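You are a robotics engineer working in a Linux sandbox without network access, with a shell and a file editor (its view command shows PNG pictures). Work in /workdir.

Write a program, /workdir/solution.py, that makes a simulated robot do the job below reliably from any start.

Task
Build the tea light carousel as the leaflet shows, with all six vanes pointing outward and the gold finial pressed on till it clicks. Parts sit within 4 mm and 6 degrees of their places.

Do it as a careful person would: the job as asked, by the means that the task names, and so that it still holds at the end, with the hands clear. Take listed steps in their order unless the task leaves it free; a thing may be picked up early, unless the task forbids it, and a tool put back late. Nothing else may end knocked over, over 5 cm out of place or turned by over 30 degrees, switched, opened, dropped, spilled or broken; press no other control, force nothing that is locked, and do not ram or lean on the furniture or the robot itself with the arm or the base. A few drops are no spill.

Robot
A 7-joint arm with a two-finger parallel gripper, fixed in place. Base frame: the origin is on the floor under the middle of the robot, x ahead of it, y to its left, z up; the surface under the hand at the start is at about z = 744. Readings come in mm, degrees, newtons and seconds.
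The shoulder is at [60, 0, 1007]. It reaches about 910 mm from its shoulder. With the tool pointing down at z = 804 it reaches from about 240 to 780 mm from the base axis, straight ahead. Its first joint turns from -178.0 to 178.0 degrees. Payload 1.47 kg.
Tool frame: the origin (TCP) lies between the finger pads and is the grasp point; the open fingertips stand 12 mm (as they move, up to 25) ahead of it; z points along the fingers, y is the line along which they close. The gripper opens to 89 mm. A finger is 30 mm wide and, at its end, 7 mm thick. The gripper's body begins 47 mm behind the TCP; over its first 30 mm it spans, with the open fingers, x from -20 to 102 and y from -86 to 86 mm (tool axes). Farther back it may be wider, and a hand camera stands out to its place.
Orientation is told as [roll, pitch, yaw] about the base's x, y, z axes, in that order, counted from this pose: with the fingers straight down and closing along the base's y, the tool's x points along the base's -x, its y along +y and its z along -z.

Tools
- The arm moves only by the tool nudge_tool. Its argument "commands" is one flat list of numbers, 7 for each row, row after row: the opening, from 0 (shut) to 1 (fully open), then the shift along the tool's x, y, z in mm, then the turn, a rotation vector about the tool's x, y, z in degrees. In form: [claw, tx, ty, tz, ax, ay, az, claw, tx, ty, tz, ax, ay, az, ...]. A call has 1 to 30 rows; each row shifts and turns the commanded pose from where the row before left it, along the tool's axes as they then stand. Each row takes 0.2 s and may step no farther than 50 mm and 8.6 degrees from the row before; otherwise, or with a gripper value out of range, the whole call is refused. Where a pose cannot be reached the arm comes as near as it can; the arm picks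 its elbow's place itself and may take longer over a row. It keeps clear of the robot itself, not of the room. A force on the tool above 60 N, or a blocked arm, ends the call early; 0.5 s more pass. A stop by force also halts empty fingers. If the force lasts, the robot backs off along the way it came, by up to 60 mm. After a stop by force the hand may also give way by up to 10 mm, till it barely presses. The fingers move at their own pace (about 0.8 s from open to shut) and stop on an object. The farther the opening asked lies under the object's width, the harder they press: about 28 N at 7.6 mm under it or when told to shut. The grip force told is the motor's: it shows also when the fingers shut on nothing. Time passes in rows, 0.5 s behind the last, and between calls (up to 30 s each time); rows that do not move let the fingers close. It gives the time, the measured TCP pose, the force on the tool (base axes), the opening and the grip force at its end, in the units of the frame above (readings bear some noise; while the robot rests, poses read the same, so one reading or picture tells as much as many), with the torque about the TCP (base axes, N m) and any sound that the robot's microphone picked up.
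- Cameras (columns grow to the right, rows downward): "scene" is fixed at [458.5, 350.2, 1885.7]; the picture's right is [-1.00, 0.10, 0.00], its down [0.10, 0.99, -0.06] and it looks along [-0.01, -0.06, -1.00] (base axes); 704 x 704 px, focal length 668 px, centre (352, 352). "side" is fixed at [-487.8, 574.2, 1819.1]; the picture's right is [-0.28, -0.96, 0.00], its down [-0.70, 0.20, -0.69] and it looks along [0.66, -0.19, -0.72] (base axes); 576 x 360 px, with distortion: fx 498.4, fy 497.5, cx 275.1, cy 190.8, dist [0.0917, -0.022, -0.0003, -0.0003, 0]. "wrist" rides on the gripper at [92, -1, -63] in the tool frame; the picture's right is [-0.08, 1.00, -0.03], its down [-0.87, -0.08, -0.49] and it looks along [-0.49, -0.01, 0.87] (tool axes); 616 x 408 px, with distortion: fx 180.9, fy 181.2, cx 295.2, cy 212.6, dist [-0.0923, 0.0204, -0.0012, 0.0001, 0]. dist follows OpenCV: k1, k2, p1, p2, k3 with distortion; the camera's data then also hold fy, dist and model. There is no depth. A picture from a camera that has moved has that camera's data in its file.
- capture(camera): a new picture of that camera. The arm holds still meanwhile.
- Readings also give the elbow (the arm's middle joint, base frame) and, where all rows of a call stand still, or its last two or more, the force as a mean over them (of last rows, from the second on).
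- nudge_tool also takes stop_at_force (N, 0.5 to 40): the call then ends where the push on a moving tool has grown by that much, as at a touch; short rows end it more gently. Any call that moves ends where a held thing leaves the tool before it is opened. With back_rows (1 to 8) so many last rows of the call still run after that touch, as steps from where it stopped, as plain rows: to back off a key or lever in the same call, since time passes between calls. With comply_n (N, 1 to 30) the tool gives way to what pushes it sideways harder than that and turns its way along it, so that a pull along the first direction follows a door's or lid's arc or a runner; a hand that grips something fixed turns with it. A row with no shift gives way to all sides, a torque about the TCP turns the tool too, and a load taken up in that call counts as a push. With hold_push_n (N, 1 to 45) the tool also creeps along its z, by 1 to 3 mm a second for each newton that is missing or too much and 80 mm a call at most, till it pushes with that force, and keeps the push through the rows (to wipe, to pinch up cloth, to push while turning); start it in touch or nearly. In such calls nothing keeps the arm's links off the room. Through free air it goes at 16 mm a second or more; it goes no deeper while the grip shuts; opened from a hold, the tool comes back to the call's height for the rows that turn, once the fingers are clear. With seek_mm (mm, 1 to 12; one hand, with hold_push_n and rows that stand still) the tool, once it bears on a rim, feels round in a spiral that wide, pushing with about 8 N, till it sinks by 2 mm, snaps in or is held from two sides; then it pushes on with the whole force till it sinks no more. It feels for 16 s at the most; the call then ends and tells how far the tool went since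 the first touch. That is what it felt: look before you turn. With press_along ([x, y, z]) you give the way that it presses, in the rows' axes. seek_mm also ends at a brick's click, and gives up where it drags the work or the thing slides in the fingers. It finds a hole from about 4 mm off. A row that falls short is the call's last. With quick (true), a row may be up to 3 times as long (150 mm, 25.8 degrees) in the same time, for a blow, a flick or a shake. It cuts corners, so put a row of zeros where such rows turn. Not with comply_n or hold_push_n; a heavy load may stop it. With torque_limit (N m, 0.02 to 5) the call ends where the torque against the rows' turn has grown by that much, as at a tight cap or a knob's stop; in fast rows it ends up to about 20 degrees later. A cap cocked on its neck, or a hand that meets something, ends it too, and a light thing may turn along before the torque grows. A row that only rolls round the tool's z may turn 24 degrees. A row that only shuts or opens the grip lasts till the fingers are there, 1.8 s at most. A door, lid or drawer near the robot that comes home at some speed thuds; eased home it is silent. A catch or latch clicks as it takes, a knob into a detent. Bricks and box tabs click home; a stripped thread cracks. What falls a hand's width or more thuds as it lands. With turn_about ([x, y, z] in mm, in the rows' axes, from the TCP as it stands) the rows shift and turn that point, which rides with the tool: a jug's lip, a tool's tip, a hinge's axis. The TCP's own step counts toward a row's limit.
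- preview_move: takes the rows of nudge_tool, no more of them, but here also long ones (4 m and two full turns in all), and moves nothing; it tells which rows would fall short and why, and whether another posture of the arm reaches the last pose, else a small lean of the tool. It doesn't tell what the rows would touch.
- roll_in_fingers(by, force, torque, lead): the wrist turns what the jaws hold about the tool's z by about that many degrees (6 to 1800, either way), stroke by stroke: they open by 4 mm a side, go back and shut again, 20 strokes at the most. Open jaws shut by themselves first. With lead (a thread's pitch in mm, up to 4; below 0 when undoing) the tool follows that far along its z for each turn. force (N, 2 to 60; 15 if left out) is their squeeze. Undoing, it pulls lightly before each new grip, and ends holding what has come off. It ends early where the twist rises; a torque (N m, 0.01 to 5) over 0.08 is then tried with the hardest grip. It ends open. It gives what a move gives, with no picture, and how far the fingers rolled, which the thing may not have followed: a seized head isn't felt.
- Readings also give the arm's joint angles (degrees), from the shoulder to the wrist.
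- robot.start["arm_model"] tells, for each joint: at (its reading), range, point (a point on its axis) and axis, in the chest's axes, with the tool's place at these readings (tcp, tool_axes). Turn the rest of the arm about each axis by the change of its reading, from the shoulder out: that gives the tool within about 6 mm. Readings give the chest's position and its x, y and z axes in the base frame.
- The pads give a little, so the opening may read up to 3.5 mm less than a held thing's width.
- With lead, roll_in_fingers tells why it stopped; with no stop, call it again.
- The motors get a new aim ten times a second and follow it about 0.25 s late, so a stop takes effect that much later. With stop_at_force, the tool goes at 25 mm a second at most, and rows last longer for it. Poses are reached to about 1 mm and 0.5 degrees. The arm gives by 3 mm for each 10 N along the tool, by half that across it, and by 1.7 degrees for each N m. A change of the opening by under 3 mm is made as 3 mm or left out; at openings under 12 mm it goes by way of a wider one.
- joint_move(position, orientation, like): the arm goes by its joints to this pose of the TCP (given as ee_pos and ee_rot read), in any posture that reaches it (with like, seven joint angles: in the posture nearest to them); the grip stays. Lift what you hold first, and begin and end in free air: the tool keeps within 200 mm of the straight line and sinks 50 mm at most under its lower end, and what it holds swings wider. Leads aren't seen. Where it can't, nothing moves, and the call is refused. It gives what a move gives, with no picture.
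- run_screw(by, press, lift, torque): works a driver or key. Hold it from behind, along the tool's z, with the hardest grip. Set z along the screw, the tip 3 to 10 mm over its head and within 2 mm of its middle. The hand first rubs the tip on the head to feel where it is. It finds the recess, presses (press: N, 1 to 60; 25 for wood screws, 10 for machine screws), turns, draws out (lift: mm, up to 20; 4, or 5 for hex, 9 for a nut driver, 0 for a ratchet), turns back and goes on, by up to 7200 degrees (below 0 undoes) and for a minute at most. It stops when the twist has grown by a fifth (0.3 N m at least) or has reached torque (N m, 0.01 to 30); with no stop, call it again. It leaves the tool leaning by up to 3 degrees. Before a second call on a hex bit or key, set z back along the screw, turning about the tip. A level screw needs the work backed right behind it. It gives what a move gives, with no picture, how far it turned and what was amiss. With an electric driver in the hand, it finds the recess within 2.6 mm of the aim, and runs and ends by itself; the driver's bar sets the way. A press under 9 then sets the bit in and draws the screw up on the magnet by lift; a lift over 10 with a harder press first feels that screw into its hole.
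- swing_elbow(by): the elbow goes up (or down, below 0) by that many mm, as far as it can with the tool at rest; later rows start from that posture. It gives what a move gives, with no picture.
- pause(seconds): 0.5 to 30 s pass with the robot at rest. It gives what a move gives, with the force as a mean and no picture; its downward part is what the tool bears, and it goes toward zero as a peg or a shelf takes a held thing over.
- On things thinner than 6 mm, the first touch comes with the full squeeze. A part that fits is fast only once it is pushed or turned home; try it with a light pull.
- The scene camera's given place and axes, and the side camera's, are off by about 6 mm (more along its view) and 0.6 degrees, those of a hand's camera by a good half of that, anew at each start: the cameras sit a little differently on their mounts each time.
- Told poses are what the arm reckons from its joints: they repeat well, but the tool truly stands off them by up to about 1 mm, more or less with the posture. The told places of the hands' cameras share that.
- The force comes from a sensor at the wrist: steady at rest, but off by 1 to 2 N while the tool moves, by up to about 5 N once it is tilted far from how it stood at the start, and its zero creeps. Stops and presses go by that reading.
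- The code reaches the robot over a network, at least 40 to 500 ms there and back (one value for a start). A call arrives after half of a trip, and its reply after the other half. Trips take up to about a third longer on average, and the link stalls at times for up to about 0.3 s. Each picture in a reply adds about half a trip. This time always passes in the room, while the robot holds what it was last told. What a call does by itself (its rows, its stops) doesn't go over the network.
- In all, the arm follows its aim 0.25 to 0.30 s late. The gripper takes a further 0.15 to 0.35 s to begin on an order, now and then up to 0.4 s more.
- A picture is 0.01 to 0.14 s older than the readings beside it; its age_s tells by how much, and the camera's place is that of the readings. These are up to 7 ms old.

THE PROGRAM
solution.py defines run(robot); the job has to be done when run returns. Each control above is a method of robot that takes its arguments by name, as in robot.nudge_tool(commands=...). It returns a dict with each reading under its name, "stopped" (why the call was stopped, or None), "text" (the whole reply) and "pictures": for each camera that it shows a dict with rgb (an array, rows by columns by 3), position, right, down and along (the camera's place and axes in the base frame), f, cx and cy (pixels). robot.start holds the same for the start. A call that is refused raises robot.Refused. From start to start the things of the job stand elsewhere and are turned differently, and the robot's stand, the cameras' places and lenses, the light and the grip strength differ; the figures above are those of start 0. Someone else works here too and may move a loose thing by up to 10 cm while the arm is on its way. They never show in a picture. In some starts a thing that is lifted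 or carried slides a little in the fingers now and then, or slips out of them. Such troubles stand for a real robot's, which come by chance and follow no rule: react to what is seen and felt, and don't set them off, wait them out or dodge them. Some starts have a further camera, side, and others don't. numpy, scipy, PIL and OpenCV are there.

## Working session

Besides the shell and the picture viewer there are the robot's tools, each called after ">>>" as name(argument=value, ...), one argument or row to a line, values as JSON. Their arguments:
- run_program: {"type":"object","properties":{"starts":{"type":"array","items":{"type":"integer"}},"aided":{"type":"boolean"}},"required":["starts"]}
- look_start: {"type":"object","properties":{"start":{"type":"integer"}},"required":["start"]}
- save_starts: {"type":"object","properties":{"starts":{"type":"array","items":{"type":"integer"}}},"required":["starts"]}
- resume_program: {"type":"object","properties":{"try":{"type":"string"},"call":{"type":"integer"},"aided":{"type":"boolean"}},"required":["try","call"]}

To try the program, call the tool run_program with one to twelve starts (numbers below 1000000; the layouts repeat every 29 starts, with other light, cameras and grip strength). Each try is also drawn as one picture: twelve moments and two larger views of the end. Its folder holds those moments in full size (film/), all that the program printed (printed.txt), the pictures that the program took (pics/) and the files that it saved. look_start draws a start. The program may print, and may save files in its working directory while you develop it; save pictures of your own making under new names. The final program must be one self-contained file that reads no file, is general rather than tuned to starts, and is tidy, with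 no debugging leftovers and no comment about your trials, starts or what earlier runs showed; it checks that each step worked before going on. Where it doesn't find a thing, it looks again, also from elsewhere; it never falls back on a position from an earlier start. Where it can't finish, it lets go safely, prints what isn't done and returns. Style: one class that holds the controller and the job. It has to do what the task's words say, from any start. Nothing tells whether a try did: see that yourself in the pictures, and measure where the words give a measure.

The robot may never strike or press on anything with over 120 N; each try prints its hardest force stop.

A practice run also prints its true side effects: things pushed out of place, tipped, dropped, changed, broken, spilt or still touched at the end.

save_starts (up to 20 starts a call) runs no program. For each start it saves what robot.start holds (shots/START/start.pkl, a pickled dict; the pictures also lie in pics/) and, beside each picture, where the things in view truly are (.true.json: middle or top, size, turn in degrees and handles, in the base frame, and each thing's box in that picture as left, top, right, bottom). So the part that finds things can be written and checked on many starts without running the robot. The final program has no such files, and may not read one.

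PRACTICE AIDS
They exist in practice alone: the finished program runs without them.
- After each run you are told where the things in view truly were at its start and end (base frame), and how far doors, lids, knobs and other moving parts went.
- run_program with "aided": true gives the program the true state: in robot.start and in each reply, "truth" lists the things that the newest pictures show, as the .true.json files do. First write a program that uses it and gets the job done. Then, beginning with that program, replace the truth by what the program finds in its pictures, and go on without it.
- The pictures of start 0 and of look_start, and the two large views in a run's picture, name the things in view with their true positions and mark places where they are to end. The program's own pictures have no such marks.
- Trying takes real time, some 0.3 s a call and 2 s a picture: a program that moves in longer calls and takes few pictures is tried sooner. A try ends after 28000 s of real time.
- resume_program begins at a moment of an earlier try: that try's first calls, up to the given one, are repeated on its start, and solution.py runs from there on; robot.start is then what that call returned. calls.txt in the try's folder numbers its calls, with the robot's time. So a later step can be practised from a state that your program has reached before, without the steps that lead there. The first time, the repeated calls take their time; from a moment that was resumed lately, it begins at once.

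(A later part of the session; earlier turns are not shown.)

```bash
cd /workdir && cat dev/kin.py dev/view.py
```

```text
class Arm:
    """Kinematics of the arm, batched over postures."""

    def __init__(self, start):
        model = start["arm_model"]
        points = np.array(model["point"] + [model["tcp"]], float)
        axes = unit(np.array(model["axis"], float))
        tool = np.array(model["tool_axes"], float).T
        for j, angle in enumerate(model["at"]):
            back = turn(-angle * axes[j])
            points[j + 1:] = (points[j + 1:] - points[j]) @ back.T + points[j]
            axes[j + 1:] = axes[j + 1:] @ back.T
            tool = back @ tool
        self.shoulder = points[0] + np.array(start["chest position"], float)
        self.links = np.diff(points, axis=0)
        self.axes = axes
        self.cross = np.array([np.cross(np.eye(3), a) for a in axes])
        self.tool = Rotation.from_matrix(tool).as_matrix()
        self.low, self.high = np.array(model["range"], float).T

    def forward(self, q):
        """Joint points (the TCP last), joint axes and tool axes for postures q."""
        a = np.radians(np.atleast_2d(q))
        R = np.broadcast_to(np.eye(3), (len(a), 3, 3))
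        points, axes = [np.broadcast_to(self.shoulder, (len(a), 3))], []
        for j, K in enumerate(self.cross):
            axes.append(R @ self.axes[j])
            s, c = np.sin(a[:, j, None, None]), np.cos(a[:, j, None, None])
            R = R @ (np.eye(3) + s * K + (1 - c) * (K @ K))
            points.append(points[-1] + R @ self.links[j])
        return np.stack(points, 1), np.stack(axes, 1), R @ self.tool

    def balls(self, q):
        """Centres and radii of balls that cover the arm from the shoulder to the flange."""
        points, axes, R = (each[0] for each in self.forward(q))
        elbow, wrist = points[3], points[5]
        forearm = wrist + axes[4] * ((elbow - wrist) @ axes[4])
        stretches = [(self.shoulder, elbow, 5, 90), (forearm, wrist, 8, 68), (wrist, wrist, 1, 78),
                     (points[7] - 175 * R[:, 2], points[7] - 265 * R[:, 2], 4, 52)]
        return (np.vstack([np.linspace(a, b, n) for a, b, n, _ in stretches]),
                np.concatenate([np.full(n, radius) for _, _, n, radius in stretches]))

    def seed(self, p, R):
        """An elbow-up posture near each pose."""
        wrist = p - 247 * R[:, :, 2] - self.shoulder
        heading = np.arctan2(wrist[:, 1], wrist[:, 0])
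        ahead = np.stack([np.cos(heading), np.sin(heading), 0 * heading], 1)
        pitch = np.arctan2((R[:, :, 2] * ahead).sum(1), -R[:, 2, 2])
        r = np.hypot(wrist[:, 0], wrist[:, 1]) - 76 * np.cos(pitch)
        h = wrist[:, 2] - 76 * np.sin(pitch)
        d = np.clip(np.hypot(r, h), 120, 640)
        upper, fore = 297.7, 351.2
        q = np.zeros((len(p), 7))
        q[:, 0] = np.degrees(heading)
        q[:, 1] = np.degrees(np.arctan2(r, h) - np.arccos((upper**2 + d**2 - fore**2) / (2 * upper * d))) - 10.2
        q[:, 3] = 202.9 - np.degrees(np.arccos((upper**2 + fore**2 - d**2) / (2 * upper * fore)))
        q[:, 5] = 180 - np.degrees(pitch) - q[:, 1] - q[:, 3]
        rest = self.forward(q)[2].transpose(0, 2, 1) @ R
        q[:, 6] = np.degrees(np.arctan2(rest[:, 1, 0] - rest[:, 0, 1], rest[:, 0, 0] + rest[:, 1, 1]))
        return q

    def solve(self, p, R, q=None):
        """Postures for the poses, and how awkward each is (inf where out of reach)."""
        p, R = np.reshape(p, (-1, 3)).astype(float), np.reshape(R, (-1, 3, 3))
        q = self.seed(p, R) if q is None else np.array(np.broadcast_to(q, (len(p), 7)), float)
        low, high = self.low + 10, self.high - 10
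        low[[3, 5]] = 36, 5
        ease = np.tile([1, 1, 0.35, 1, 1, 1, 1.0], (len(q), 1))
        for _ in range(22):
            q = np.clip(q, low, high)
            points, axes, now = self.forward(q)
            J = np.concatenate([np.cross(axes, points[:, -1:] - points[:, :-1]) / 300, axes], 2).transpose(0, 2, 1)
            miss = np.concatenate([(p - points[:, -1]) / 300,
                                   Rotation.from_matrix(R @ now.transpose(0, 2, 1)).as_rotvec()], 1)
            free = ease
            for _ in range(2):
                W = J * free[:, None]
                step = np.linalg.solve(W @ J.transpose(0, 2, 1) + 1e-3 * np.eye(6), miss[..., None])
                step = (W.transpose(0, 2, 1) @ step)[..., 0]
                free = ease * ~((q <= low) & (step < 0) | (q >= high) & (step > 0))
            q = q + np.degrees(step) / np.maximum(1, np.abs(step).max(1, keepdims=True) / 0.3)
        q = np.clip(q, low, high)
        nimble = np.linalg.svd(J, compute_uv=False)[:, -1]
        awkward = (0.1 / nimble) ** 2 + (q[:, 2] / 50) ** 2 + (q[:, 4] / 100) ** 2 + (q[:, 6] / 160) ** 6
        return q, np.where((np.abs(miss).max(1) < 2e-3) & (awkward < 4), awkward, np.inf)
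def sample(image, pixels):
    """Bilinear values of an image at pixels of any array shape."""
    flat = np.asarray(pixels, np.float32).reshape(-1, 2)
    padded = np.zeros((-(-max(len(flat), 1) // 1024) * 1024, 2), np.float32)
    padded[:len(flat)] = flat
    values = cv2.remap(image, padded.reshape(-1, 1024, 2), None, cv2.INTER_LINEAR, borderMode=cv2.BORDER_REPLICATE)
    return values.reshape(len(padded), -1)[:len(flat)].reshape(np.shape(pixels)[:-1] + image.shape[2:])


def crop(image, corner, size):
    """A window of an image, with zeros beyond its border."""
    shift = np.array([[1, 0, -corner[0]], [0, 1, -corner[1]]], float)
    return cv2.warpAffine(image, shift, (int(size[0]), int(size[1])), flags=cv2.INTER_NEAREST)


def grown(mask, by):
    return cv2.dilate(mask.astype(np.uint8), cv2.getStructuringElement(cv2.MORPH_ELLIPSE, (2 * by + 1,) * 2)) > 0


class View:
    """One picture with its camera; the columns of R are right, down and along."""

    def __init__(self, picture):
        self.rgb = np.asarray(picture["rgb"], np.float32)
        self.size = np.array(self.rgb.shape[1::-1])
        self.at = np.array(picture["position"], float)
        self.R = Rotation.from_matrix(np.stack([picture[k] for k in ("right", "down", "along")], 1)).as_matrix()
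        self.f = np.array([picture["f"], picture.get("fy", picture["f"])], float)
        self.centre = np.array([picture["cx"], picture["cy"]], float) - 0.5
        self.dist = np.array(picture.get("dist", np.zeros(5)), float)
        radii = np.linspace(0, 3, 301)
        bent = radii * (1 + radii**2 * (self.dist[0] + radii**2 * (self.dist[1] + radii**2 * self.dist[4])))
        sound = np.cumprod((np.gradient(bent, radii) > 0.3) & (bent < 0.9 * self.size.max() / self.f[0])) > 0
        self.widest = radii[sound][-1]
        self.robot = []

    def moved(self, pose):
        other = copy.copy(self)
        other.at, other.R = pose.p, pose.R
        return other

    @property
    def pose(self):
        return Pose(self.at, self.R)

    def behind(self, blockers):
        """The same picture with more that stands in the way."""
        other = copy.copy(self)
        other.robot = [*self.robot, *blockers]
        return other

    def within(self, frame):
        """The same picture with everything told in another frame."""
        other = self.moved(frame.inv() @ self.pose)
        other.robot = [(shape, frame.inv() @ pose) for shape, pose in self.robot]
        return other

    def project(self, points):
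        c = (points - self.at) @ self.R
        depth = np.maximum(c[..., 2], np.hypot(c[..., 0], c[..., 1]) / 6 + 1e-6)
        x, y = c[..., 0] / depth, c[..., 1] / depth
        k1, k2, p1, p2, k3 = self.dist
        r2 = np.minimum(x * x + y * y, self.widest**2)
        k = 1 + r2 * (k1 + r2 * (k2 + r2 * k3))
        bent = np.stack([x * k + 2 * p1 * x * y + p2 * (r2 + 2 * x * x),
                         y * k + p1 * (r2 + 2 * y * y) + 2 * p2 * x * y], -1)
        return bent * self.f + self.centre

    def rays(self, pixels):
        bent = ((np.asarray(pixels, float) - self.centre) / self.f).reshape(-1, 1, 2)
        xy = cv2.undistortPointsIter(bent, np.eye(3), self.dist, None, None, (cv2.TERM_CRITERIA_COUNT, 20, 0))[:, 0]
        return unit(np.c_[xy, np.ones(len(xy))] @ self.R.T)

    def on_level(self, pixels, z):
        """Where the pixels' rays come down to a height; far away for those that do not."""
        rays = self.rays(pixels)
        return self.at + rays * (abs(self.at[2] - z) / np.maximum(-rays[:, 2:], 1e-3))

    def shows(self, points, border=4):
        pixels = self.project(points)
        ahead = (points - self.at) @ self.R[:, 2] > 8
        return ahead & ((pixels >= border) & (pixels < self.size - 1 - border)).all(-1)

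    def pixels_per_mm(self, point):
        return self.f[0] / max((point - self.at) @ self.R[:, 2], 40)

    @cached_property
    def paints(self):
        """For each colour class, how likely each pixel is of it."""
        logs = np.log(cv2.GaussianBlur(self.rgb, (0, 0), 0.7) + 4)
        tones = np.dstack([logs[..., 0] - logs[..., 1], logs[..., 2] - logs[..., 1], logs[..., 1]])
        some = tones[::3, ::3].reshape(-1, 3)
        green = some[(some[:, 0] + 0.35 * some[:, 1] < -0.11) & (some[:, 1] > -0.55) & (some[:, 2] > 3.4)]
        tones -= np.median(green, 0) if len(green) > 200 else np.array([-0.18, -0.25, 4.45], np.float32)
        odds = {}
        for name, mean, spread in PAINTS:
            away = (((tones - np.float32(mean)) / np.float32(spread)) ** 2).sum(2)
            odds[name] = odds.get(name, 0) + (1 + away / 12) ** -7.5 / np.float32(np.prod(spread))
        odds["white"] += 1e3 * (self.rgb.min(2) > 232)
        total = sum(odds.values()) + 1e-12
        paints = {name: odd / total for name, odd in odds.items()}
        near_gold = np.minimum(1, 4 * cv2.GaussianBlur(paints["gold"], (0, 0), 2.5))
        paints["gold"], paints["wood"] = paints["gold"] + paints["wood"] * near_gold, paints["wood"] + 0.7 * paints["gold"]
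        return paints

    def painted(self, paint):
        """The picture with nothing in it but one colour's patches."""
        other = copy.copy(self)
        other.rgb = np.dstack([200 * (self.paints[paint] > 0.3)] * 3).astype(np.float32)
        other.rgb = cv2.GaussianBlur(cv2.morphologyEx(other.rgb, cv2.MORPH_CLOSE, np.ones((9, 9))), (0, 0), 1)
        return other

    def table_mask(self):
        felt = cv2.morphologyEx((self.paints["table"] > 0.5).astype(np.uint8), cv2.MORPH_OPEN, np.ones((9, 9)))
        _, labels, stats, _ = cv2.connectedComponentsWithStats(felt)
        areas, mask = stats[1:, cv2.CC_STAT_AREA], np.zeros_like(felt)
        if len(areas):
            large = np.isin(labels, 1 + np.flatnonzero(areas > 0.1 * areas.max()))
            cv2.fillConvexPoly(mask, cv2.convexHull(cv2.findNonZero(large.astype(np.uint8))), 1)
        return mask > 0

    def balls_mask(self, centres, radii):
        mask = np.zeros(self.size[::-1], np.uint8)
        for centre, radius in zip(centres, radii):
            cv2.circle(mask, self.project(centre).astype(int).tolist(), int(radius * self.pixels_per_mm(centre)), 1, -1)
        return mask > 0

    def outline(self, bodies, pose, pad=0):
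        """The mask of convex bodies, given by their points, and the pixel of its corner."""
        hulls = [np.clip(self.project(pose(points)), -200, self.size + 200) for points in bodies]
        corner = np.floor(np.vstack(hulls).min(0)).astype(int) - pad
        size = np.ceil(np.vstack(hulls).max(0)).astype(int) + pad + 1 - corner
        fine = np.zeros(3 * size[::-1], np.uint8)
        for hull in hulls:
            cv2.fillConvexPoly(fine, cv2.convexHull(np.round(3 * (hull - corner) + 1).astype(np.int32)), 1)
        return fine[1::3, 1::3] > 0, corner

    def covered_by(self, solids, pose, grow):
        if not solids:
            return np.zeros(self.size[::-1], bool)
        mask, corner = self.outline([np.vstack([s.corners, s.edges[::5, 0]]) for s in solids], pose, grow)
        return crop(grown(mask, grow).astype(np.uint8), -corner, self.size) > 0

    def gripper_mask(self, grow):
        shape, pose = self.robot[0]
        return self.covered_by(shape.solids, pose, grow)

    def lacks(self, thing, hidden, least):
        """Whether a thing's place shows, and less than the least share of it has the thing's colour."""
        mask, corner = self.outline(thing.kind.face, thing.pose)
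        shown = mask & (crop((~hidden).astype(np.uint8), corner, mask.shape[::-1]) > 0)
        paint = crop(self.paints[thing.kind.paint], corner, mask.shape[::-1])
        return shown.sum() > 0.5 * mask.sum() and paint[shown].mean() < least

    def slide(self, kind, pose, likeness, reach):
        """Slides a thing on its level to where its colour fills its outline best; gives the score too."""
        middle = pose(np.vstack(kind.face).mean(0))
        zoom = self.pixels_per_mm(middle)
        rim, reach = int(np.clip(4 * zoom, 2, 6)), int(np.ceil(reach * zoom))
        mask, corner = self.outline(kind.face, pose, rim)
        ring = grown(mask, rim) & ~mask
        kernel = (mask / max(mask.sum(), 1) - 0.7 * ring / max(ring.sum(), 1)).astype(np.float32)
        window = crop(likeness, corner - reach, np.array(mask.shape[::-1]) + 2 * reach)
        _, score, _, best = cv2.minMaxLoc(cv2.matchTemplate(window, kernel, cv2.TM_CCORR))
        pixel = self.project(middle)
        before, after = self.on_level([pixel, pixel + best - reach], middle[2])
        return score, pose.shifted((after - before) * [1, 1, 0])

    def match_edges(self, points, tangents, reach):
        """For model edge points: the picture's nearest edge as an offset along a normal, a weight, a polarity."""
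        pixels = self.project(points)
        along = unit(self.project(points + 0.2 * tangents) - pixels)
        across = along[:, ::-1] * [1, -1]
        span = np.ceil(2 * reach + 1.5)
        steps = np.arange(-span, span + 0.1, 0.5)
        grid = (pixels[:, None, None] + steps[:, None, None] * across[:, None, None]
                + np.array([-1.0, 0, 1])[:, None] * along[:, None, None])
        colours = sample(self.rgb, grid).mean(2)
        change = colours[:, 2:] - colours[:, :-2]
        grey = change.mean(2)
        slope = np.sqrt(grey**2 + 2 * ((change - grey[..., None]) ** 2).sum(2))
        steps, before, here, after = steps[2:-2], slope[:, :-2], slope[:, 1:-1], slope[:, 2:]
        merit = np.where((here >= before) & (here > after), here / (here + 15), 0) * np.exp(-0.5 * (steps / reach) ** 2)
        peak = np.arange(len(points)), merit.argmax(1)
        a, b, c = before[peak], here[peak], after[peak]
        offset = steps[peak[1]] + 0.25 * np.clip((c - a) / np.maximum(2 * b - a - c, 1e-6), -1, 1)
        weight = np.clip((b - 3) / 9, 0, 1) * (merit[peak] > 0)
        pairs = cKDTree(pixels).query_pairs(4.0, output_type="ndarray")
        i, j = pairs.T
        apart = np.abs(((pixels[i] - pixels[j]) * across[i]).sum(1))
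        alone = np.ones(len(points))
        alone[pairs[(np.abs((along[i] * along[j]).sum(1)) > 0.9) & (apart > 0.8) & (apart < 2.8)]] = 0.3
        return offset, across, weight, alone, grey[:, 1:-1][peak] / np.maximum(b, 1e-6)

    def edge_motion(self, points, across, pivot):
        """Pixels that edge points move along their normals for a twist of their body."""
        pixels = self.project(points)
        pull = np.stack([((self.project(points + 0.01 * e) - pixels) * across).sum(1) / 0.01 for e in np.eye(3)], 1)
        return np.hstack([pull, np.radians(np.cross(points - pivot, pull))])

    def best_turn(self, kind, pose, blockers, shape=None):
        """The turn of a round thing about its axis at which its holes, pegs, rings or, in its shape, riders show."""
        shape, period, scores = shape or kind.shape, 360 if shape else kind.period, []
        angles = np.arange(-period / 2, period / 2, 2.5)
        for turned in (pose @ Pose(R=rz(angle)) for angle in angles):
            index = shape.seen_edges(turned, self, [*self.robot, *blockers], shape.paints != kind.paint)
            if len(index) < 12:
                scores.append(0)
                continue
            offset, _, weight, _, _ = self.match_edges(turned(shape.edges[index, 0]), shape.edges[index, 1] @ turned.R.T, 1.5)
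            scores.append((weight * np.exp(-((offset / 1.5) ** 2))).sum() / (len(index) + 10))
        return pose @ Pose(R=rz(angles[np.argmax(scores - np.abs(angles) / 5000)]))

    def search(self, kind, likeness, level, near=None, reach=np.inf):
        """Scored poses for a kind of thing at the patches of its colour, the best for each patch and way of lying."""
        count, labels, stats, middles = cv2.connectedComponentsWithStats((likeness > 0.5).astype(np.uint8))
        found = []
        for stat, middle in zip(stats[1:], middles[1:]):
            for rest in kind.rests if stat[cv2.CC_STAT_AREA] >= 12 else ():
                centre = rest(max(kind.face, key=lambda points: np.ptp(points, axis=0).sum()).mean(0))
                spot = self.on_level([middle], level + centre[2])[0]
                if np.linalg.norm(spot - self.at) > 2500 or near is not None and np.linalg.norm((spot - near)[:2]) > reach:
                    continue

                def lying(yaw):
                    return Pose(spot, rz(yaw)) @ rest.shifted(-centre)

                if not 0.3 < stat[cv2.CC_STAT_AREA] / max(self.outline(kind.face, lying(0))[0].sum(), 1) < 5:
                    continue
                yaws = kind.yaws(rest, spot)
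                tries = [self.slide(kind, lying(yaw), likeness, 4 + 0.4 * kind.shape.radius) for yaw in yaws]
                pose = best(tries)[1]
                pivot = pose(kind.shape.middle)
                turns = [Pose(pivot, rz(a)) @ pose.shifted(-pivot) for a in ([0] if len(yaws) == 1 else range(-6, 7, 2))]
                found.append(best(self.slide(kind, p, likeness, 8) for p in turns))
        return found


def fit(views, shape, pose, spread, blockers=(), prior=None, reaches=(3, 2, 1.5, 1, 1)):
    """Lays a shape's edges on those in the pictures.

    spread is how far each twist may stray from the prior, or a matrix whose columns are such twists.
    The support is the share of the edges that the pictures bear out; supports tells it for each."""
    prior, stiffness = prior or pose, 25 * np.eye(7)
    spread = np.diag(spread) if np.ndim(spread) == 1 else spread
    stiffness[:6, :6] = np.linalg.inv(spread @ spread.T)
    for step, reach in enumerate(reaches):
        if step % 2 == 0:
            seen = [shape.seen_edges(pose, view, [*view.robot, *blockers]) for view in views]
        information = stiffness.copy()
        pull = -stiffness @ np.r_[pose.p - prior.p, turn_of(pose.R @ prior.R.T), 0]
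        borne, expected = np.zeros(len(views)), np.full(len(views), 5.0)
        for number, (view, index) in enumerate(zip(views, seen)):
            if len(index) < 12:
                continue
            points = pose(shape.edges[index, 0])
            offset, across, weight, alone, polarity = view.match_edges(points, shape.edges[index, 1] @ pose.R.T, reach)
            borne[number] = (alone * weight * np.exp(-((offset / 0.8) ** 2))).sum()
            expected[number] += alone.sum()
            weight = alone * weight / (1 + (offset / (0.6 * reach)) ** 2) ** 2
            weight *= 4 * min(1, 80 / max(weight.sum(), 1))
            J = np.c_[view.edge_motion(points, across, pose.p), polarity]
            information += J.T @ (J * weight[:, None])
            pull += J.T @ (weight * offset)
        pose = pose.twisted(np.linalg.solve(information, pull)[:6])
    return Fit(pose, borne.sum() / expected.sum(), borne / expected, np.linalg.inv(information)[:6, :6])
```

```bash
cd /workdir && cat dev/job1.py
```

```text
def above(pose, height):
    """A tool pose drawn back as nearly upward as its pads can slide off a thing."""
    return pose.shifted(height * unit(UP - pose.R[2, 1] * pose.R[:, 1]))


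def beside(pose, ahead, across):
    """A tool pose shifted on its level, toward its camera and along the way its fingers close."""
    side = unit(pose.R[:, 1] * [1, 1, 0])
    return pose.shifted(ahead * np.cross(UP, side) + across * side)


def apart(a, b):
    """Distance and angle between two poses."""
    return np.linalg.norm(a.p - b.p), np.linalg.norm(turn_of(a.R.T @ b.R))


def between(a, b, shift, angle=8.0):
    """Poses on the straight way from a to b, at most so far apart; the last one is b."""
    distance, swing = np.linalg.norm(b.p - a.p), turn_of(a.R.T @ b.R)
    count = int(np.ceil(max(1, distance / shift, np.linalg.norm(swing) / angle)))
    return [Pose(a.p + (b.p - a.p) * k / count, a.R @ turn(swing * k / count)) for k in range(1, count + 1)]


class Carousel:
    """The controller and the job."""

    def __init__(self, robot):
        self.robot, self.arm = robot, Arm(robot.start)
        self.note(robot.start)
        self.aim, self.opening = self.tool, FULL_OPENING
        self.camera = self.tool.inv() @ View(robot.start["pictures"]["wrist"]).pose
        self.mounts = {"wrist": Pose(), "scene": Pose()}
        self.scale, self.level = 0.97, 744.0
        self.kinds = make_kinds(self.scale)
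        self.things, self.table = [], None
        self.held = self.in_hand = self.grasp = self.hold = None
        self.calibrated = self.clicked = False
        self.mirages, self.failures, self.chance = [], 0, np.random.default_rng(0)

    # ---- Moving ----

    def note(self, reply):
        R = Rotation.from_euler("xyz", reply["ee_rot"], degrees=True).as_matrix() @ FINGERS_DOWN
        self.reply, self.tool = reply, Pose(reply["ee_pos"], R)
        self.joints, self.width = np.array(reply["joint angles"], float), reply["gripper_width"]
        if re.search(r"heard:.*(snap|click)", reply["text"]):
            self.clicked |= any(finial.bearer or finial is self.held for finial in self.all("finial"))

    def follow(self, path, **options):
        """Takes the tool through poses, a row for each. Tells whether it got to the last."""
        for first in range(0, len(path), 30):
            rows = []
            for pose in path[first:first + 30]:
                step = self.aim.inv() @ pose
                rows += [np.clip(self.opening / FULL_OPENING, 0, 1), *step.p, *turn_of(step.R)]
                self.aim = pose
            self.note(self.robot.nudge_tool(commands=[float(v) for v in rows], **options))
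            distance, angle = apart(self.aim, self.tool)
            if self.reply["stopped"] or distance > 6 or angle > 3:
                self.aim = self.tool
                return False
        return True

    def rest(self, rows=2):
        self.follow([self.aim] * rows)

    def glide(self, *waypoints, pace=45.0, exactly=True):
        """Moves through free air and comes to rest."""
        if all(max(apart(self.aim, waypoint)) < 0.05 for waypoint in waypoints):
            return
        path = [self.aim]
        for waypoint in waypoints:
            path += between(path[-1], waypoint, pace)
        arrived = self.follow(path[1:] + path[-1:] * 2)
        self.check_hold()
        if self.reply["stopped"] or exactly and not arrived:
            raise Trouble(f"the arm did not get through ({self.reply['stopped'] or 'out of reach'})")
        self.aim = self.aim.twisted(0.4 * np.r_[self.tool.p - self.aim.p, turn_of(self.tool.R @ self.aim.R.T)])

    def feel(self, *legs, force=4.0):
        """Moves along (pose, mm per row) legs until the tool touches. Tells whether the way was free."""
        path = [self.aim]
        for pose, pace in legs:
            path += between(path[-1], pose, pace)
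        free = self.follow(path[1:], stop_at_force=force)
        self.check_hold()
        return free

    def set_fingers(self, opening):
        self.opening = opening
        self.rest(1)

    def check_hold(self):
        if self.held and (self.reply["grip_force"] < 2 or self.width < min(self.grasp.width - 6, 0.5 * self.grasp.width)):
            lost, self.held = self.held, None
            self.things.remove(lost)
            raise Trouble(f"the {lost.name} left the fingers")

    def travel(self, goal):
        """Goes up, across at the lowest height that is clear, and down to the goal. A load is carried gently."""
        (posture,), (awkward,) = self.arm.solve(goal.p, goal.R)

        def no_worse(leg):
            gap = self.least_gap(*leg[0])
            return self.is_clear(leg, min(gap - 0.5, 0.4 * gap, 5))

        for height in (0, 110, 150, 190, 230, 270, 310, 370, 440, 510) if np.isfinite(awkward) else ():
            up, down = self.rise(self.aim, self.joints, height), self.rise(goal, posture, height)
            across = self.sweep(up[-1][1], down[-1][1])
            if self.is_clear(across, 20) and no_worse(up) and no_worse(down):
                break
        else:
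            raise Trouble("no clear way was found")
        lead, rows = up[1:], across[2::2]
        length = int(np.ceil(len(rows) / np.ceil(len(rows) / 15)))
        for first in range(0, len(rows), length):
            leg = rows[first:first + length]
            self.glide(*[pose for pose, _ in lead + (leg if self.held or length < 5 else [])], exactly=False)
            self.take_posture(*leg[-1])
            lead = []
        self.glide(*[pose for pose, _ in down[-2:0:-1]], goal)

    def take_posture(self, pose, posture):
        """Goes to a pose by the joints, unless the arm is there and in about the posture that the plans reckon with."""
        elbows = self.arm.forward([self.joints, posture])[0][:, 3]
        there = max(apart(self.tool, pose)) < 4
        if there and np.linalg.norm(elbows[1] - elbows[0]) < 50 and np.abs(self.joints - posture)[3:].max() < 20:
            return
        if self.is_clear(self.sweep(self.joints, posture), 10):
            orientation = Rotation.from_matrix(pose.R @ FINGERS_DOWN).as_euler("xyz", degrees=True)
            with suppress(self.robot.Refused):
                self.note(self.robot.joint_move(position=pose.p.tolist(), orientation=orientation.tolist(), like=posture.tolist()))
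                there = not self.reply["stopped"] and max(apart(self.tool, pose)) < 6
                self.aim = pose if there else self.tool
                self.check_hold()
        if not there:
            raise Trouble("the arm did not get through")

    def sweep(self, start, end):
        """An odd number of tool poses and postures while all joints turn evenly."""
        tips = self.arm.forward(np.linspace(start, end, 9))
        shift = np.linalg.norm(np.diff(tips[0][:, -1], axis=0), axis=1).max()
        angle = np.linalg.norm(turn_of(tips[2][1:] @ tips[2][:-1].transpose(0, 2, 1)), axis=1).max()
        postures = np.linspace(start, end, 2 * int(8 * max(shift / 42, angle / 7.5)) + 3)
        points, _, axes = self.arm.forward(postures)
        return [(Pose(p, R), q) for p, R, q in zip(points[:, -1], axes, postures)]

    def rise(self, pose, posture, height):
        """Tool poses and postures on the way up to a height over the table, drawn in where the reach ends."""
        lift = max(0, self.level + height - pose.p[2])
        tops = [pose.raised(by) for by in np.linspace(0, lift, 1 + int(np.ceil(lift / 40)))]
        postures = self.arm.solve([top.p for top in tops], [top.R for top in tops], posture)[0]
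        points, _, axes = self.arm.forward(postures)
        return list(zip([pose] + [Pose(p, R) for p, R in zip(points[1:, -1], axes[1:])], postures))

    # ---- Room ----

    def all(self, name):
        return [thing for thing in self.things if thing.name == name]

    def loose(self, name):
        return [thing for thing in self.all(name) if thing.bearer is None]

    def the(self, name):
        if not self.all(name):
            raise Trouble(f"the {name} was not found")
        return self.all(name)[0]

    @lru_cache(maxsize=None)
    def hand_points(self, opening):
        """Points on the gripper and its camera, each with a margin."""
        housing = self.camera([0, 0, -15])
        surface = skin(gripper_shape(opening).solids)
        bracket = np.linspace([30, 0, -125], housing, 9)
        margins = np.clip((tip_ahead(opening) - 20 - surface[:, 2]) / 15, 0, 2.5)
        return np.vstack([surface, bracket, housing]), np.r_[margins, np.full(9, 11), 25]

    def gaps(self, tool, posture, opening, ignore=None, laden=False):
        """How near the robot comes to the table and to each thing, up to 25 mm."""
        points, margins = self.hand_points(round(opening))
        centres, radii = self.arm.balls(posture)
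        points, margins = np.vstack([tool(points), centres]), np.r_[margins, radii]
        if laden and self.held:
            load = (tool @ self.in_hand)(self.held.kind.shape.edges[::5, 0])
            points, margins = np.vstack([points, load]), np.r_[margins, np.zeros(len(load))]
        heights = points[:, 2] - margins - self.level
        points, margins = points[heights < 290], margins[heights < 290]
        return np.array([min(heights.min(), 25)] + [thing.distance(points, margins, 25) for thing in self.things
                                                    if thing is not ignore and thing is not self.held])

    def least_gap(self, tool, posture):
        return self.gaps(tool, posture, max(self.width, self.opening), laden=True).min()

    def is_clear(self, leg, least):
        return all(self.least_gap(pose, posture) >= least for pose, posture in leg)

    def choose(self, options, ignore=None, lift=65.0, least=1.0, further=None):
        """The cost and index of the best of some (tool pose, opening, cost) options, by posture and free room.

        After failures the choice is varied."""
        count = len(options)
        poses = [pose for pose, _, _ in options]
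        poses += [above(pose, lift) for pose in poses]
        postures, awkward = self.arm.solve([pose.p for pose in poses], [pose.R for pose in poses])
        bounds = np.maximum(awkward[:count], awkward[count:]) + [cost for _, _, cost in options]
        bounds += max(self.failures - 1, 0) * 2 * self.chance.random(count)
        keep, scored = 40 if further else 1, []
        for index in np.argsort(bounds):
            if not np.isfinite(bounds[index]) or len(scored) >= keep and bounds[index] >= scored[keep - 1][0]:
                break
            gaps = self.gaps(poses[index], postures[index], options[index][1], ignore)
            if gaps.min() >= least and lift:
                gaps = np.minimum(gaps, self.gaps(poses[count + index], postures[count + index], options[index][1], ignore))
            if gaps.min() >= least:
                scored = sorted(scored + [(bounds[index] + (8 / gaps - 8 / 25).sum(), index)])
        if further:
            totals = ((cost + further(index), index) for cost, index in scored)
            scored = sorted(islice((total for total in totals if np.isfinite(total[0])), 25))
        return scored[0] if scored else (np.inf, None)
```

```bash
cd /workdir && cat dev/job2.py
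```

```text
    # ---- Seeing ----

    def look(self, camera="wrist"):
        view = View(self.robot.capture(camera=camera)["pictures"][camera])
        if camera == "wrist":
            self.tool = view.pose @ self.camera.inv()
        view = view.moved(view.pose @ self.mounts[camera])
        view.robot = [(gripper_shape(round(self.width)), self.tool)]
        return view

    def blockers(self, thing, but=()):
        """What may hide a thing."""
        return [(other.kind.shape, other.pose) for other in self.things if other not in (thing, self.held, *but)
                and np.linalg.norm(other.middle - thing.middle) < other.kind.shape.radius + thing.kind.shape.radius + 120]

    def hidden_by_robot(self, view, posture):
        points, _, axes = self.arm.forward(posture)
        centres, radii = self.arm.balls(posture)
        gripper = Pose(points[0, -1], axes[0])([[0, 0, -50], self.camera.p])
        return view.balls_mask(np.vstack([centres, gripper]), np.r_[radii + 15, 95, 45])

    def parking_places(self):
        """Folded poses to either side, first the one that hides less of the table from the scene camera."""
        view = View(self.robot.start["pictures"]["scene"])
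        table = view.table_mask()
        ahead = azimuth_of(view.on_level([np.argwhere(table).mean(0)[::-1]], self.level)[0] - self.arm.shoulder)
        places = []
        for azimuth in np.clip([ahead - 80, ahead + 80], -95, 95):
            pose = Pose(self.arm.shoulder + 260 * toward(azimuth) + 90 * UP, hand(azimuth))
            posture = self.arm.solve(pose.p, pose.R)[0][0]
            places.append(((table & self.hidden_by_robot(view, posture)).sum(), pose))
        return [pose for _, pose in sorted(places, key=lambda scored: scored[0])]

    def viewpoint(self, point, distance, azimuth, lean):
        """A clear pose, near the one asked for, from which the wrist camera looks at a point."""
        options = []
        for turned, leaned, farther in product((0, -20, 20, -45, 45), (0, -12, 12), (0, 40, 90, 150)):
            R = hand(azimuth + turned, lean + leaned)
            pose = Pose(point - R @ self.camera([0, 0, distance + farther]), R)
            options.append((pose, self.opening, abs(turned) / 30 + abs(leaned) / 15 + farther / 50))
        index = self.choose(options, lift=0, least=25)[1]
        return None if index is None else options[index][0]

    def overviews(self):
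        """Pictures of the table, each with the mask of what the robot hides, from one place after another."""
        for pose in self.parking_places():
            self.travel(pose)
            view = self.look("scene")
            rim = cv2.convexHull(cv2.findNonZero(view.table_mask().astype(np.uint8)))[:, 0]
            self.table = view.on_level(rim, self.level)[:, :2].astype(np.float32)
            yield view, self.hidden_by_robot(view, self.joints)
        sights = [(base.middle + 60 * toward(azimuth), 240, azimuth, 10)
                  for base in self.all("base") for azimuth in azimuth_of(base.pose.p) + np.array([-140, -40, 40, 140])]
        sights += [((self.arm.shoulder + radius * toward(azimuth)) * [1, 1, 0] + self.level * UP, 380, azimuth, -25)
                   for azimuth, radius in product(range(-100, 101, 40), (380, 640))]
        for sight in sights:
            pose = self.viewpoint(*sight) if self.inside_table(sight[0]) > -50 else None
            if pose:
                self.travel(pose)
                view = self.look()
                yield view, view.gripper_mask(3)

    def inside_table(self, point):
        return cv2.pointPolygonTest(self.table, (float(point[0]), float(point[1])), True)

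    def survey(self, wanted):
        """Finds what has moved or is not known yet; for the wanted kinds it looks all over the table."""
        for count, (view, hidden) in enumerate(self.overviews()):
            if count == 0 and self.all("base"):
                self.track_base(view)
                self.things = [thing for thing in self.things if thing.bearer or thing is self.held
                               or thing.name == "base" or not view.lacks(thing, hidden, 0.45)]
            self.read_table(view, hidden)
            if all(len(self.all(name)) == self.kinds[name].count for name in (wanted if count else self.kinds)):
                break

    def track_base(self, view):
        base = self.the("base")
        score, pose = view.slide(base.kind, base.pose, view.paints["red"], 130)
        if score > 0.3 and apart(pose, base.pose)[0] > 8:
            base.move_to(view.best_turn(base.kind, pose, ()))
            base.seen_close = False

    def unexplained(self, view, kind, but=None):
        """The mask of a picture without the known things that could be taken for one of a kind."""
        free = np.ones(view.size[::-1], bool)
        for thing in self.things:
            if thing is not but:
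                floor = thing.name in ("base", "turntable", "hub", "rack", "block") and thing.kind.paint != kind.paint
                solids = [solid for solid in thing.kind.shape.solids if not floor or solid.paint != thing.kind.paint]
                free &= ~view.covered_by(solids, thing.pose, 1 if floor else 2)
        return free

    def read_table(self, view, hidden):
        """Adds the missing things that a picture shows."""
        table = view.table_mask()
        for kind in self.kinds.values():
            paint = view.paints[kind.paint] * ~hidden * (True if kind.name in ("leaflet", "spindle") else table)
            while len(self.all(kind.name)) < kind.count:
                pose = self.likeliest(view, kind, paint * self.unexplained(view, kind))
                if not pose:
                    break
                reaches = (5, 4, 3, 2, 1.5) if kind.name == "leaflet" else (2, 1.5, 1)
                self.things.append(Thing(kind, fit([view], kind.shape, pose, [3, 3, 0.01, 0.01, 0.01, 3], reaches=reaches).pose))

    def likeliest(self, view, kind, likeness):
        """The likeliest pose for a kind of thing, if there is one; after failures less will do."""
        scored = []
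        for score, pose in view.search(kind, likeness, self.level):
            if kind.name == "vane" and pose.R[2, 2] > 0.99:
                score += 0.15 if self.over_rack(pose) else -1
            if score > (0.45 if self.failures < 3 else 0.28) and not (kind.name == "spindle" and pose.R[2, 2] > 0.9):
                scored.append((score - 0.1 * (abs(pose.R[2, 2] - kind.rests[0].R[2, 2]) > 0.5), pose))
        for block in self.all("block") if kind.name == "spindle" else ():
            if view.slide(kind, block.pose @ kind.rests[0], likeness, 3)[0] > 0.2:
                scored.append((2, block.pose @ kind.rests[0]))
        scored = [(score - 0.5 * self.mirages_at(kind, pose), pose) for score, pose in scored if self.mirages_at(kind, pose) < 2]
        return best(scored)[1] if scored else None

    def mirages_at(self, kind, pose):
        """How often a close look has found no such thing there."""
        return sum(name == kind.name and np.linalg.norm(middle - pose(kind.shape.middle)) < 15 for name, middle in self.mirages)

    def miss(self, thing):
        self.mirages.append((thing.name, thing.middle))
        if not thing.bearer and thing.name != "base":
            self.things.remove(thing)
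        raise Trouble(f"a {thing.name} is not where it was seen")

    def over_rack(self, pose):
        return any((np.abs(rack.pose.inv()(pose.p)[:2]) < [150, 14]).all() for rack in self.all("rack"))

    def sight_base(self, view, guess):
        """The base's pose from one picture alone: first by its red patch, then by all its edges."""
        kind, blockers = self.kinds["base"], self.blockers(self.the("base"))
        disc = Shape(kind.shape.solids[:1], creases=False)
        pose = view.slide(kind, guess, view.paints["red"], 50)[1]
        pose = fit([view.painted("red")], disc, pose, [9, 9, 9, 0.3, 0.3, 0.01], blockers, reaches=(12, 9, 7, 5, 3, 2)).pose
        pose = view.best_turn(kind, pose, blockers)
        starts = [pose.shifted(share * (pose.p - view.at) + drop * view.R[:, 1]) for share in (-0.03, -0.015, 0, 0.015)
                  for drop in (-2, 0)]
        return max((fit([view], kind.shape, start, [9, 9, 9, 3, 3, 3], blockers) for start in starts),
                   key=lambda result: result.support)

    def calibrate(self):
        """Looks at the base from all round, for the wrist camera's mount, the kit's size and the table's height."""
        base, sights = self.the("base"), []
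        outward = azimuth_of(base.pose.p - self.arm.shoulder)
        for turned, lean, distance in ((-135, 20, 220), (-75, -10, 330), (-25, 20, 210), (0, -25, 240), (50, 0, 360),
                                       (90, 25, 220), (140, -5, 230)):
            pose = self.viewpoint(base.middle, distance, outward + turned, lean)
            if pose:
                self.travel(pose)
                view = self.look()
                sight = self.sight_base(view, base.pose)
                if sight.support > 0.4:
                    sights.append((view.pose, sight))
        if len(sights) < 4:
            raise Trouble("the base was not seen well enough")
        first = sights[0][1].pose

        def unpack(x):
            return Pose(x[:3], turn(x[3:6])), Pose(first.p + x[6:9], rz(azimuth_of(first.R[:, 0]) + x[9])), 1 + x[10] / 100

        def miss(expected, sight):
            quarters = np.round(azimuth_of((expected.R.T @ sight.pose.R)[:, 0]) / 90)
            twist = np.r_[expected.p - sight.pose.p, turn_of(expected.R @ rz(90 * quarters) @ sight.pose.R.T)]
            spread = sight.covariance + np.diag([0.3, 0.3, 0.3, 0.08, 0.08, 0.08]) ** 2
            return np.linalg.solve(np.linalg.cholesky(spread), twist)

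        def misses(x):
            mount, pose, growth = unpack(x)
            out = [x[:6] / [4, 4, 5, 0.4, 0.4, 0.4]]
            for camera, sight in sights:
                seen = (camera @ mount).inv() @ pose
                out.append(miss(camera @ Pose(seen.p / growth, seen.R), sight))
            return np.concatenate(out)

        result = least_squares(misses, least_squares(misses, np.zeros(11)).x, loss="cauchy", f_scale=2.5)
        if (np.abs(result.fun[6:]).reshape(-1, 6).max(1) < 5).sum() < 4:
            raise Trouble("the sights of the base do not agree")
        self.mounts["wrist"], pose, growth = unpack(result.x)
        self.scale *= growth
        self.kinds = make_kinds(self.scale)
        for thing in self.things:
            thing.kind = self.kinds[thing.name]
            if thing is not base:
                thing.move_to(thing.pose.shifted(pose.p - base.pose.p))
        base.move_to(pose)
        base.seen_close, self.level = True, pose.p[2]
        self.travel(self.parking_places()[0])
        view = self.look("scene")
        seen = view.slide(base.kind, pose, view.paints["red"], 40)[1]
        seen = fit([view], base.kind.shape, seen, [20, 20, 20, 0.01, 0.01, 1], self.blockers(base)).pose
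        self.mounts["scene"] = self.mounts["scene"] @ view.pose.inv() @ pose @ seen.inv() @ view.pose

    def ways_to_lie(self, thing, anyhow):
        """For each way in which a thing may lie at its place: poses turned about as it seems to be, or anyhow."""
        kind, upright = thing.kind, thing.pose.R[2, 2] > 0.99
        if thing.bearer or thing.name not in STEPS or upright and thing.name in ROUND and not anyhow:
            return [[thing.pose]]
        heading, groups = azimuth_of(thing.pose.R[:, 2 if thing.name in ROUND else 0]), []
        for rest in kind.rests:
            turns = range(0, 360, 6) if anyhow else range(-12, 13, 3)
            if rest.p[2] < 25 or thing.name == "vane" and self.over_rack(thing.pose):
                groups.append([Pose([*thing.middle[:2], self.level], rz(heading + turned)) @ kind.centred(rest)
                               for turned in (turns if abs(rest.R[2, 2]) < 0.9999 else [0])])
        return groups

    def recognise(self, thing, views, reach=30):
        """Finds a thing in close pictures, near where it was seen. Tells whether it is there.

        With two pictures it is also found where it lies or leans on something."""
        kind, blockers, face = thing.kind, self.blockers(thing), np.vstack(thing.kind.face).mean(0)
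        likeness = {view: np.where(self.unexplained(view, kind, thing) & ~view.gripper_mask(1),
                                   view.paints[kind.paint], np.float32(0.3)) for view in views}

        def judged(pose, spread):
            if thing.name in ROUND and kind.period:
                pose = views[-1].best_turn(kind, fit(views, kind.shape, pose, spread, blockers).pose, blockers)
            result = fit(views, kind.shape, pose, spread, blockers, reaches=(4, 3, 2, 1.5, 1, 1))
            colour = np.mean([view.slide(kind, result.pose, likeness[view], 0)[0] for view in views])
            return result.support + 0.3 * colour - 0.15 * (spread is LEANING), result.pose

        def triangulated(pose):
            other = views[-2].slide(kind, pose, likeness[views[-2]], 40)[1]
            rays = np.stack([unit(views[-1].at - pose(face)), unit(other(face) - views[-2].at)], 1)
            return pose.shifted(np.clip(np.linalg.pinv(rays)[0] @ (other.p - pose.p), 0, 90) * rays[:, 0])

        scored = [judged(thing.pose, spread) for spread in (SLIDING, LEANING)[:len(views)]]
        for anyhow in (False, True)[:len(views)]:
            for group in self.ways_to_lie(thing, anyhow):
                pose = best(views[-1].slide(kind, pose, likeness[views[-1]], reach) for pose in group)[1]
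                scored += [judged(pose, SLIDING)] + ([judged(triangulated(pose), LEANING)] if anyhow else [])
            score, pose = best(scored)
            if score > 0.8:
                break
        self.score = score
        if score > 0.38:
            thing.move_to(pose)
            thing.seen_close = True
        return score > 0.38

    def check_neighbours(self, thing, view):
        """Looks whether the things round one are still in their places, and makes those more exact."""
        for other in self.things:
            near = np.linalg.norm(other.middle - thing.middle) < other.kind.shape.radius + 110
            if not near or other.bearer or other is thing or other.name == "leaflet":
                continue
            if view.shows(other.pose(other.kind.shape.corners)).mean() < 0.7:
                continue
            gone = view.lacks(other, view.gripper_mask(3), 0.1) and not self.mirages_at(other.kind, other.pose)
            if gone and not any(shape.hides(pose.inv()([other.middle]), pose.inv()(view.at), 8)[0] for shape, pose in self.blockers(other)):
                self.miss(other)
            if not other.seen_close:
                self.recognise(other, [view], reach=12)

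    def look_at_hold(self):
        """Takes a picture and updates how the held part sits in the fingers.

        The part counts as slid when a new pose suits this picture better and the hold's first picture worse."""
        view, shape = self.look(), self.held.kind.shape
        self.held.move_to(self.tool @ self.in_hand)
        now = view.behind(self.blockers(self.held)).within(self.tool)
        first, pose = self.hold = self.hold or (now, self.in_hand)
        result = fit([first, now], shape, self.in_hand, [0.3, 0.8, 0.3, 0.8, 0.5, 0.8], prior=pose)
        shown, unhindered = (len(shape.seen_edges(pose, now, blockers)) for blockers in (now.robot, now.robot[:1]))
        if first is not now and shown > min(0.85 * unhindered, 50):
            ray = unit((pose(shape.middle) - now.at) * [1, 0, 1])
            across, spread = ry(90) @ ray, np.diag([0, 0.5, 0, 1, 6, 1])
            spread[:3, 0], spread[:3, 2] = 4 * across, 0.6 * ray
            starts = [Pose(slid * across, ry(tipped)) @ result.pose for slid in (-6, -3, 0, 3, 6) for tipped in (-6, 0, 6)]
            fits = [fit([now], shape, start, spread, prior=pose, reaches=(4, 3, 2, 1.5, 1, 1)) for start in starts]
            free = best((each.support - 0.006 * sum(apart(each.pose, pose)), each) for each in fits)[1]
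            gain = fit([first, now], shape, free.pose, [1] * 6, reaches=(1,)).supports - result.supports
            if gain[1] > 0.06 + 0.008 * sum(apart(free.pose, pose)) and gain[1] - gain[0] > 0.2:
                result, self.hold = free, (now, free.pose)
            self.gain = gain, result.supports[-1]
            if result.supports[-1] < 0.15:
                raise Trouble(f"the {self.held.name} sits badly in the fingers")
        self.in_hand = result.pose
        return view.behind([(shape, self.tool @ self.in_hand)])

    def lookouts(self, bearer, over):
        """Clear poses to either side of a tool pose, from which the hand and its load hide the least of the bearer."""
        shape, blockers, camera = bearer.with_riders(), self.blockers(bearer, bearer.riders), self.hold[0]
        least = min(8, self.least_gap(over, self.joints) - 0.5)

        def clear(pose):
            way = between(over, pose, 12)
            postures, awkward = self.arm.solve([each.p for each in way], [each.R for each in way], self.joints)
            return np.isfinite(awkward).all() and self.is_clear(zip(way, postures), least)

        def merit(pose):
            hand_and_load = [(gripper_shape(round(self.width)), pose), (self.held.kind.shape, pose @ self.in_hand)]
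            seen = shape.seen_edges(bearer.pose, camera.moved(pose @ camera.pose), hand_and_load + blockers)
            return len(seen) * (120 + abs((pose.p - over.p) @ over.R[:, 1]) - (pose.p - over.p)[2])

        for side in (1, -1):
            poses = [beside(over, ahead, side * across).raised(higher)
                     for ahead, across, higher in product((-40, 0, 40), (0, 30, 60), (0, 25))]
            yield next(filter(clear, sorted(poses, key=merit, reverse=True)), over)

    def measure_bearer(self, bearer, views):
        """Updates the pose of a built-in part that takes the next one; it has some play and may have spun."""
        kind, shape, blockers = bearer.kind, bearer.with_riders(), self.blockers(bearer, bearer.riders)
        tilt = 0.6 if bearer.bearer else 0.05

        def fitted(pose):
            height = self.seat_pose(bearer.name, 0).p[2] if bearer.bearer else self.level
            upright = Pose([*pose.p[:2], height], rz(azimuth_of(pose.R[:, 0])))
            return fit(views, shape, pose, [2, 2, 0.3, tilt, tilt, 3 if kind.period else 0.01], blockers, upright,
                       reaches=(4, 3, 2, 1.5, 1, 1))

        results = [fitted(bearer.pose)]
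        if results[0].supports.max() < 0.5:
            results += [fitted(bearer.pose.shifted(4 * toward(azimuth))) for azimuth in range(0, 360, 60)]
        if kind.period and len(views) < 3:
            pose = max(results, key=lambda each: each.supports.sum()).pose
            results += [fitted(view.best_turn(kind, pose, blockers, shape if bearer.bearer else None)) for view in views]
        result = max(results, key=lambda each: each.supports.sum() + 0.05 * (each is results[0]))
        self.gain = result.supports
        if result.supports.max() < 0.3:
            raise Trouble(f"the {bearer.name} is not where it was")
        bearer.move_to(result.pose)
```

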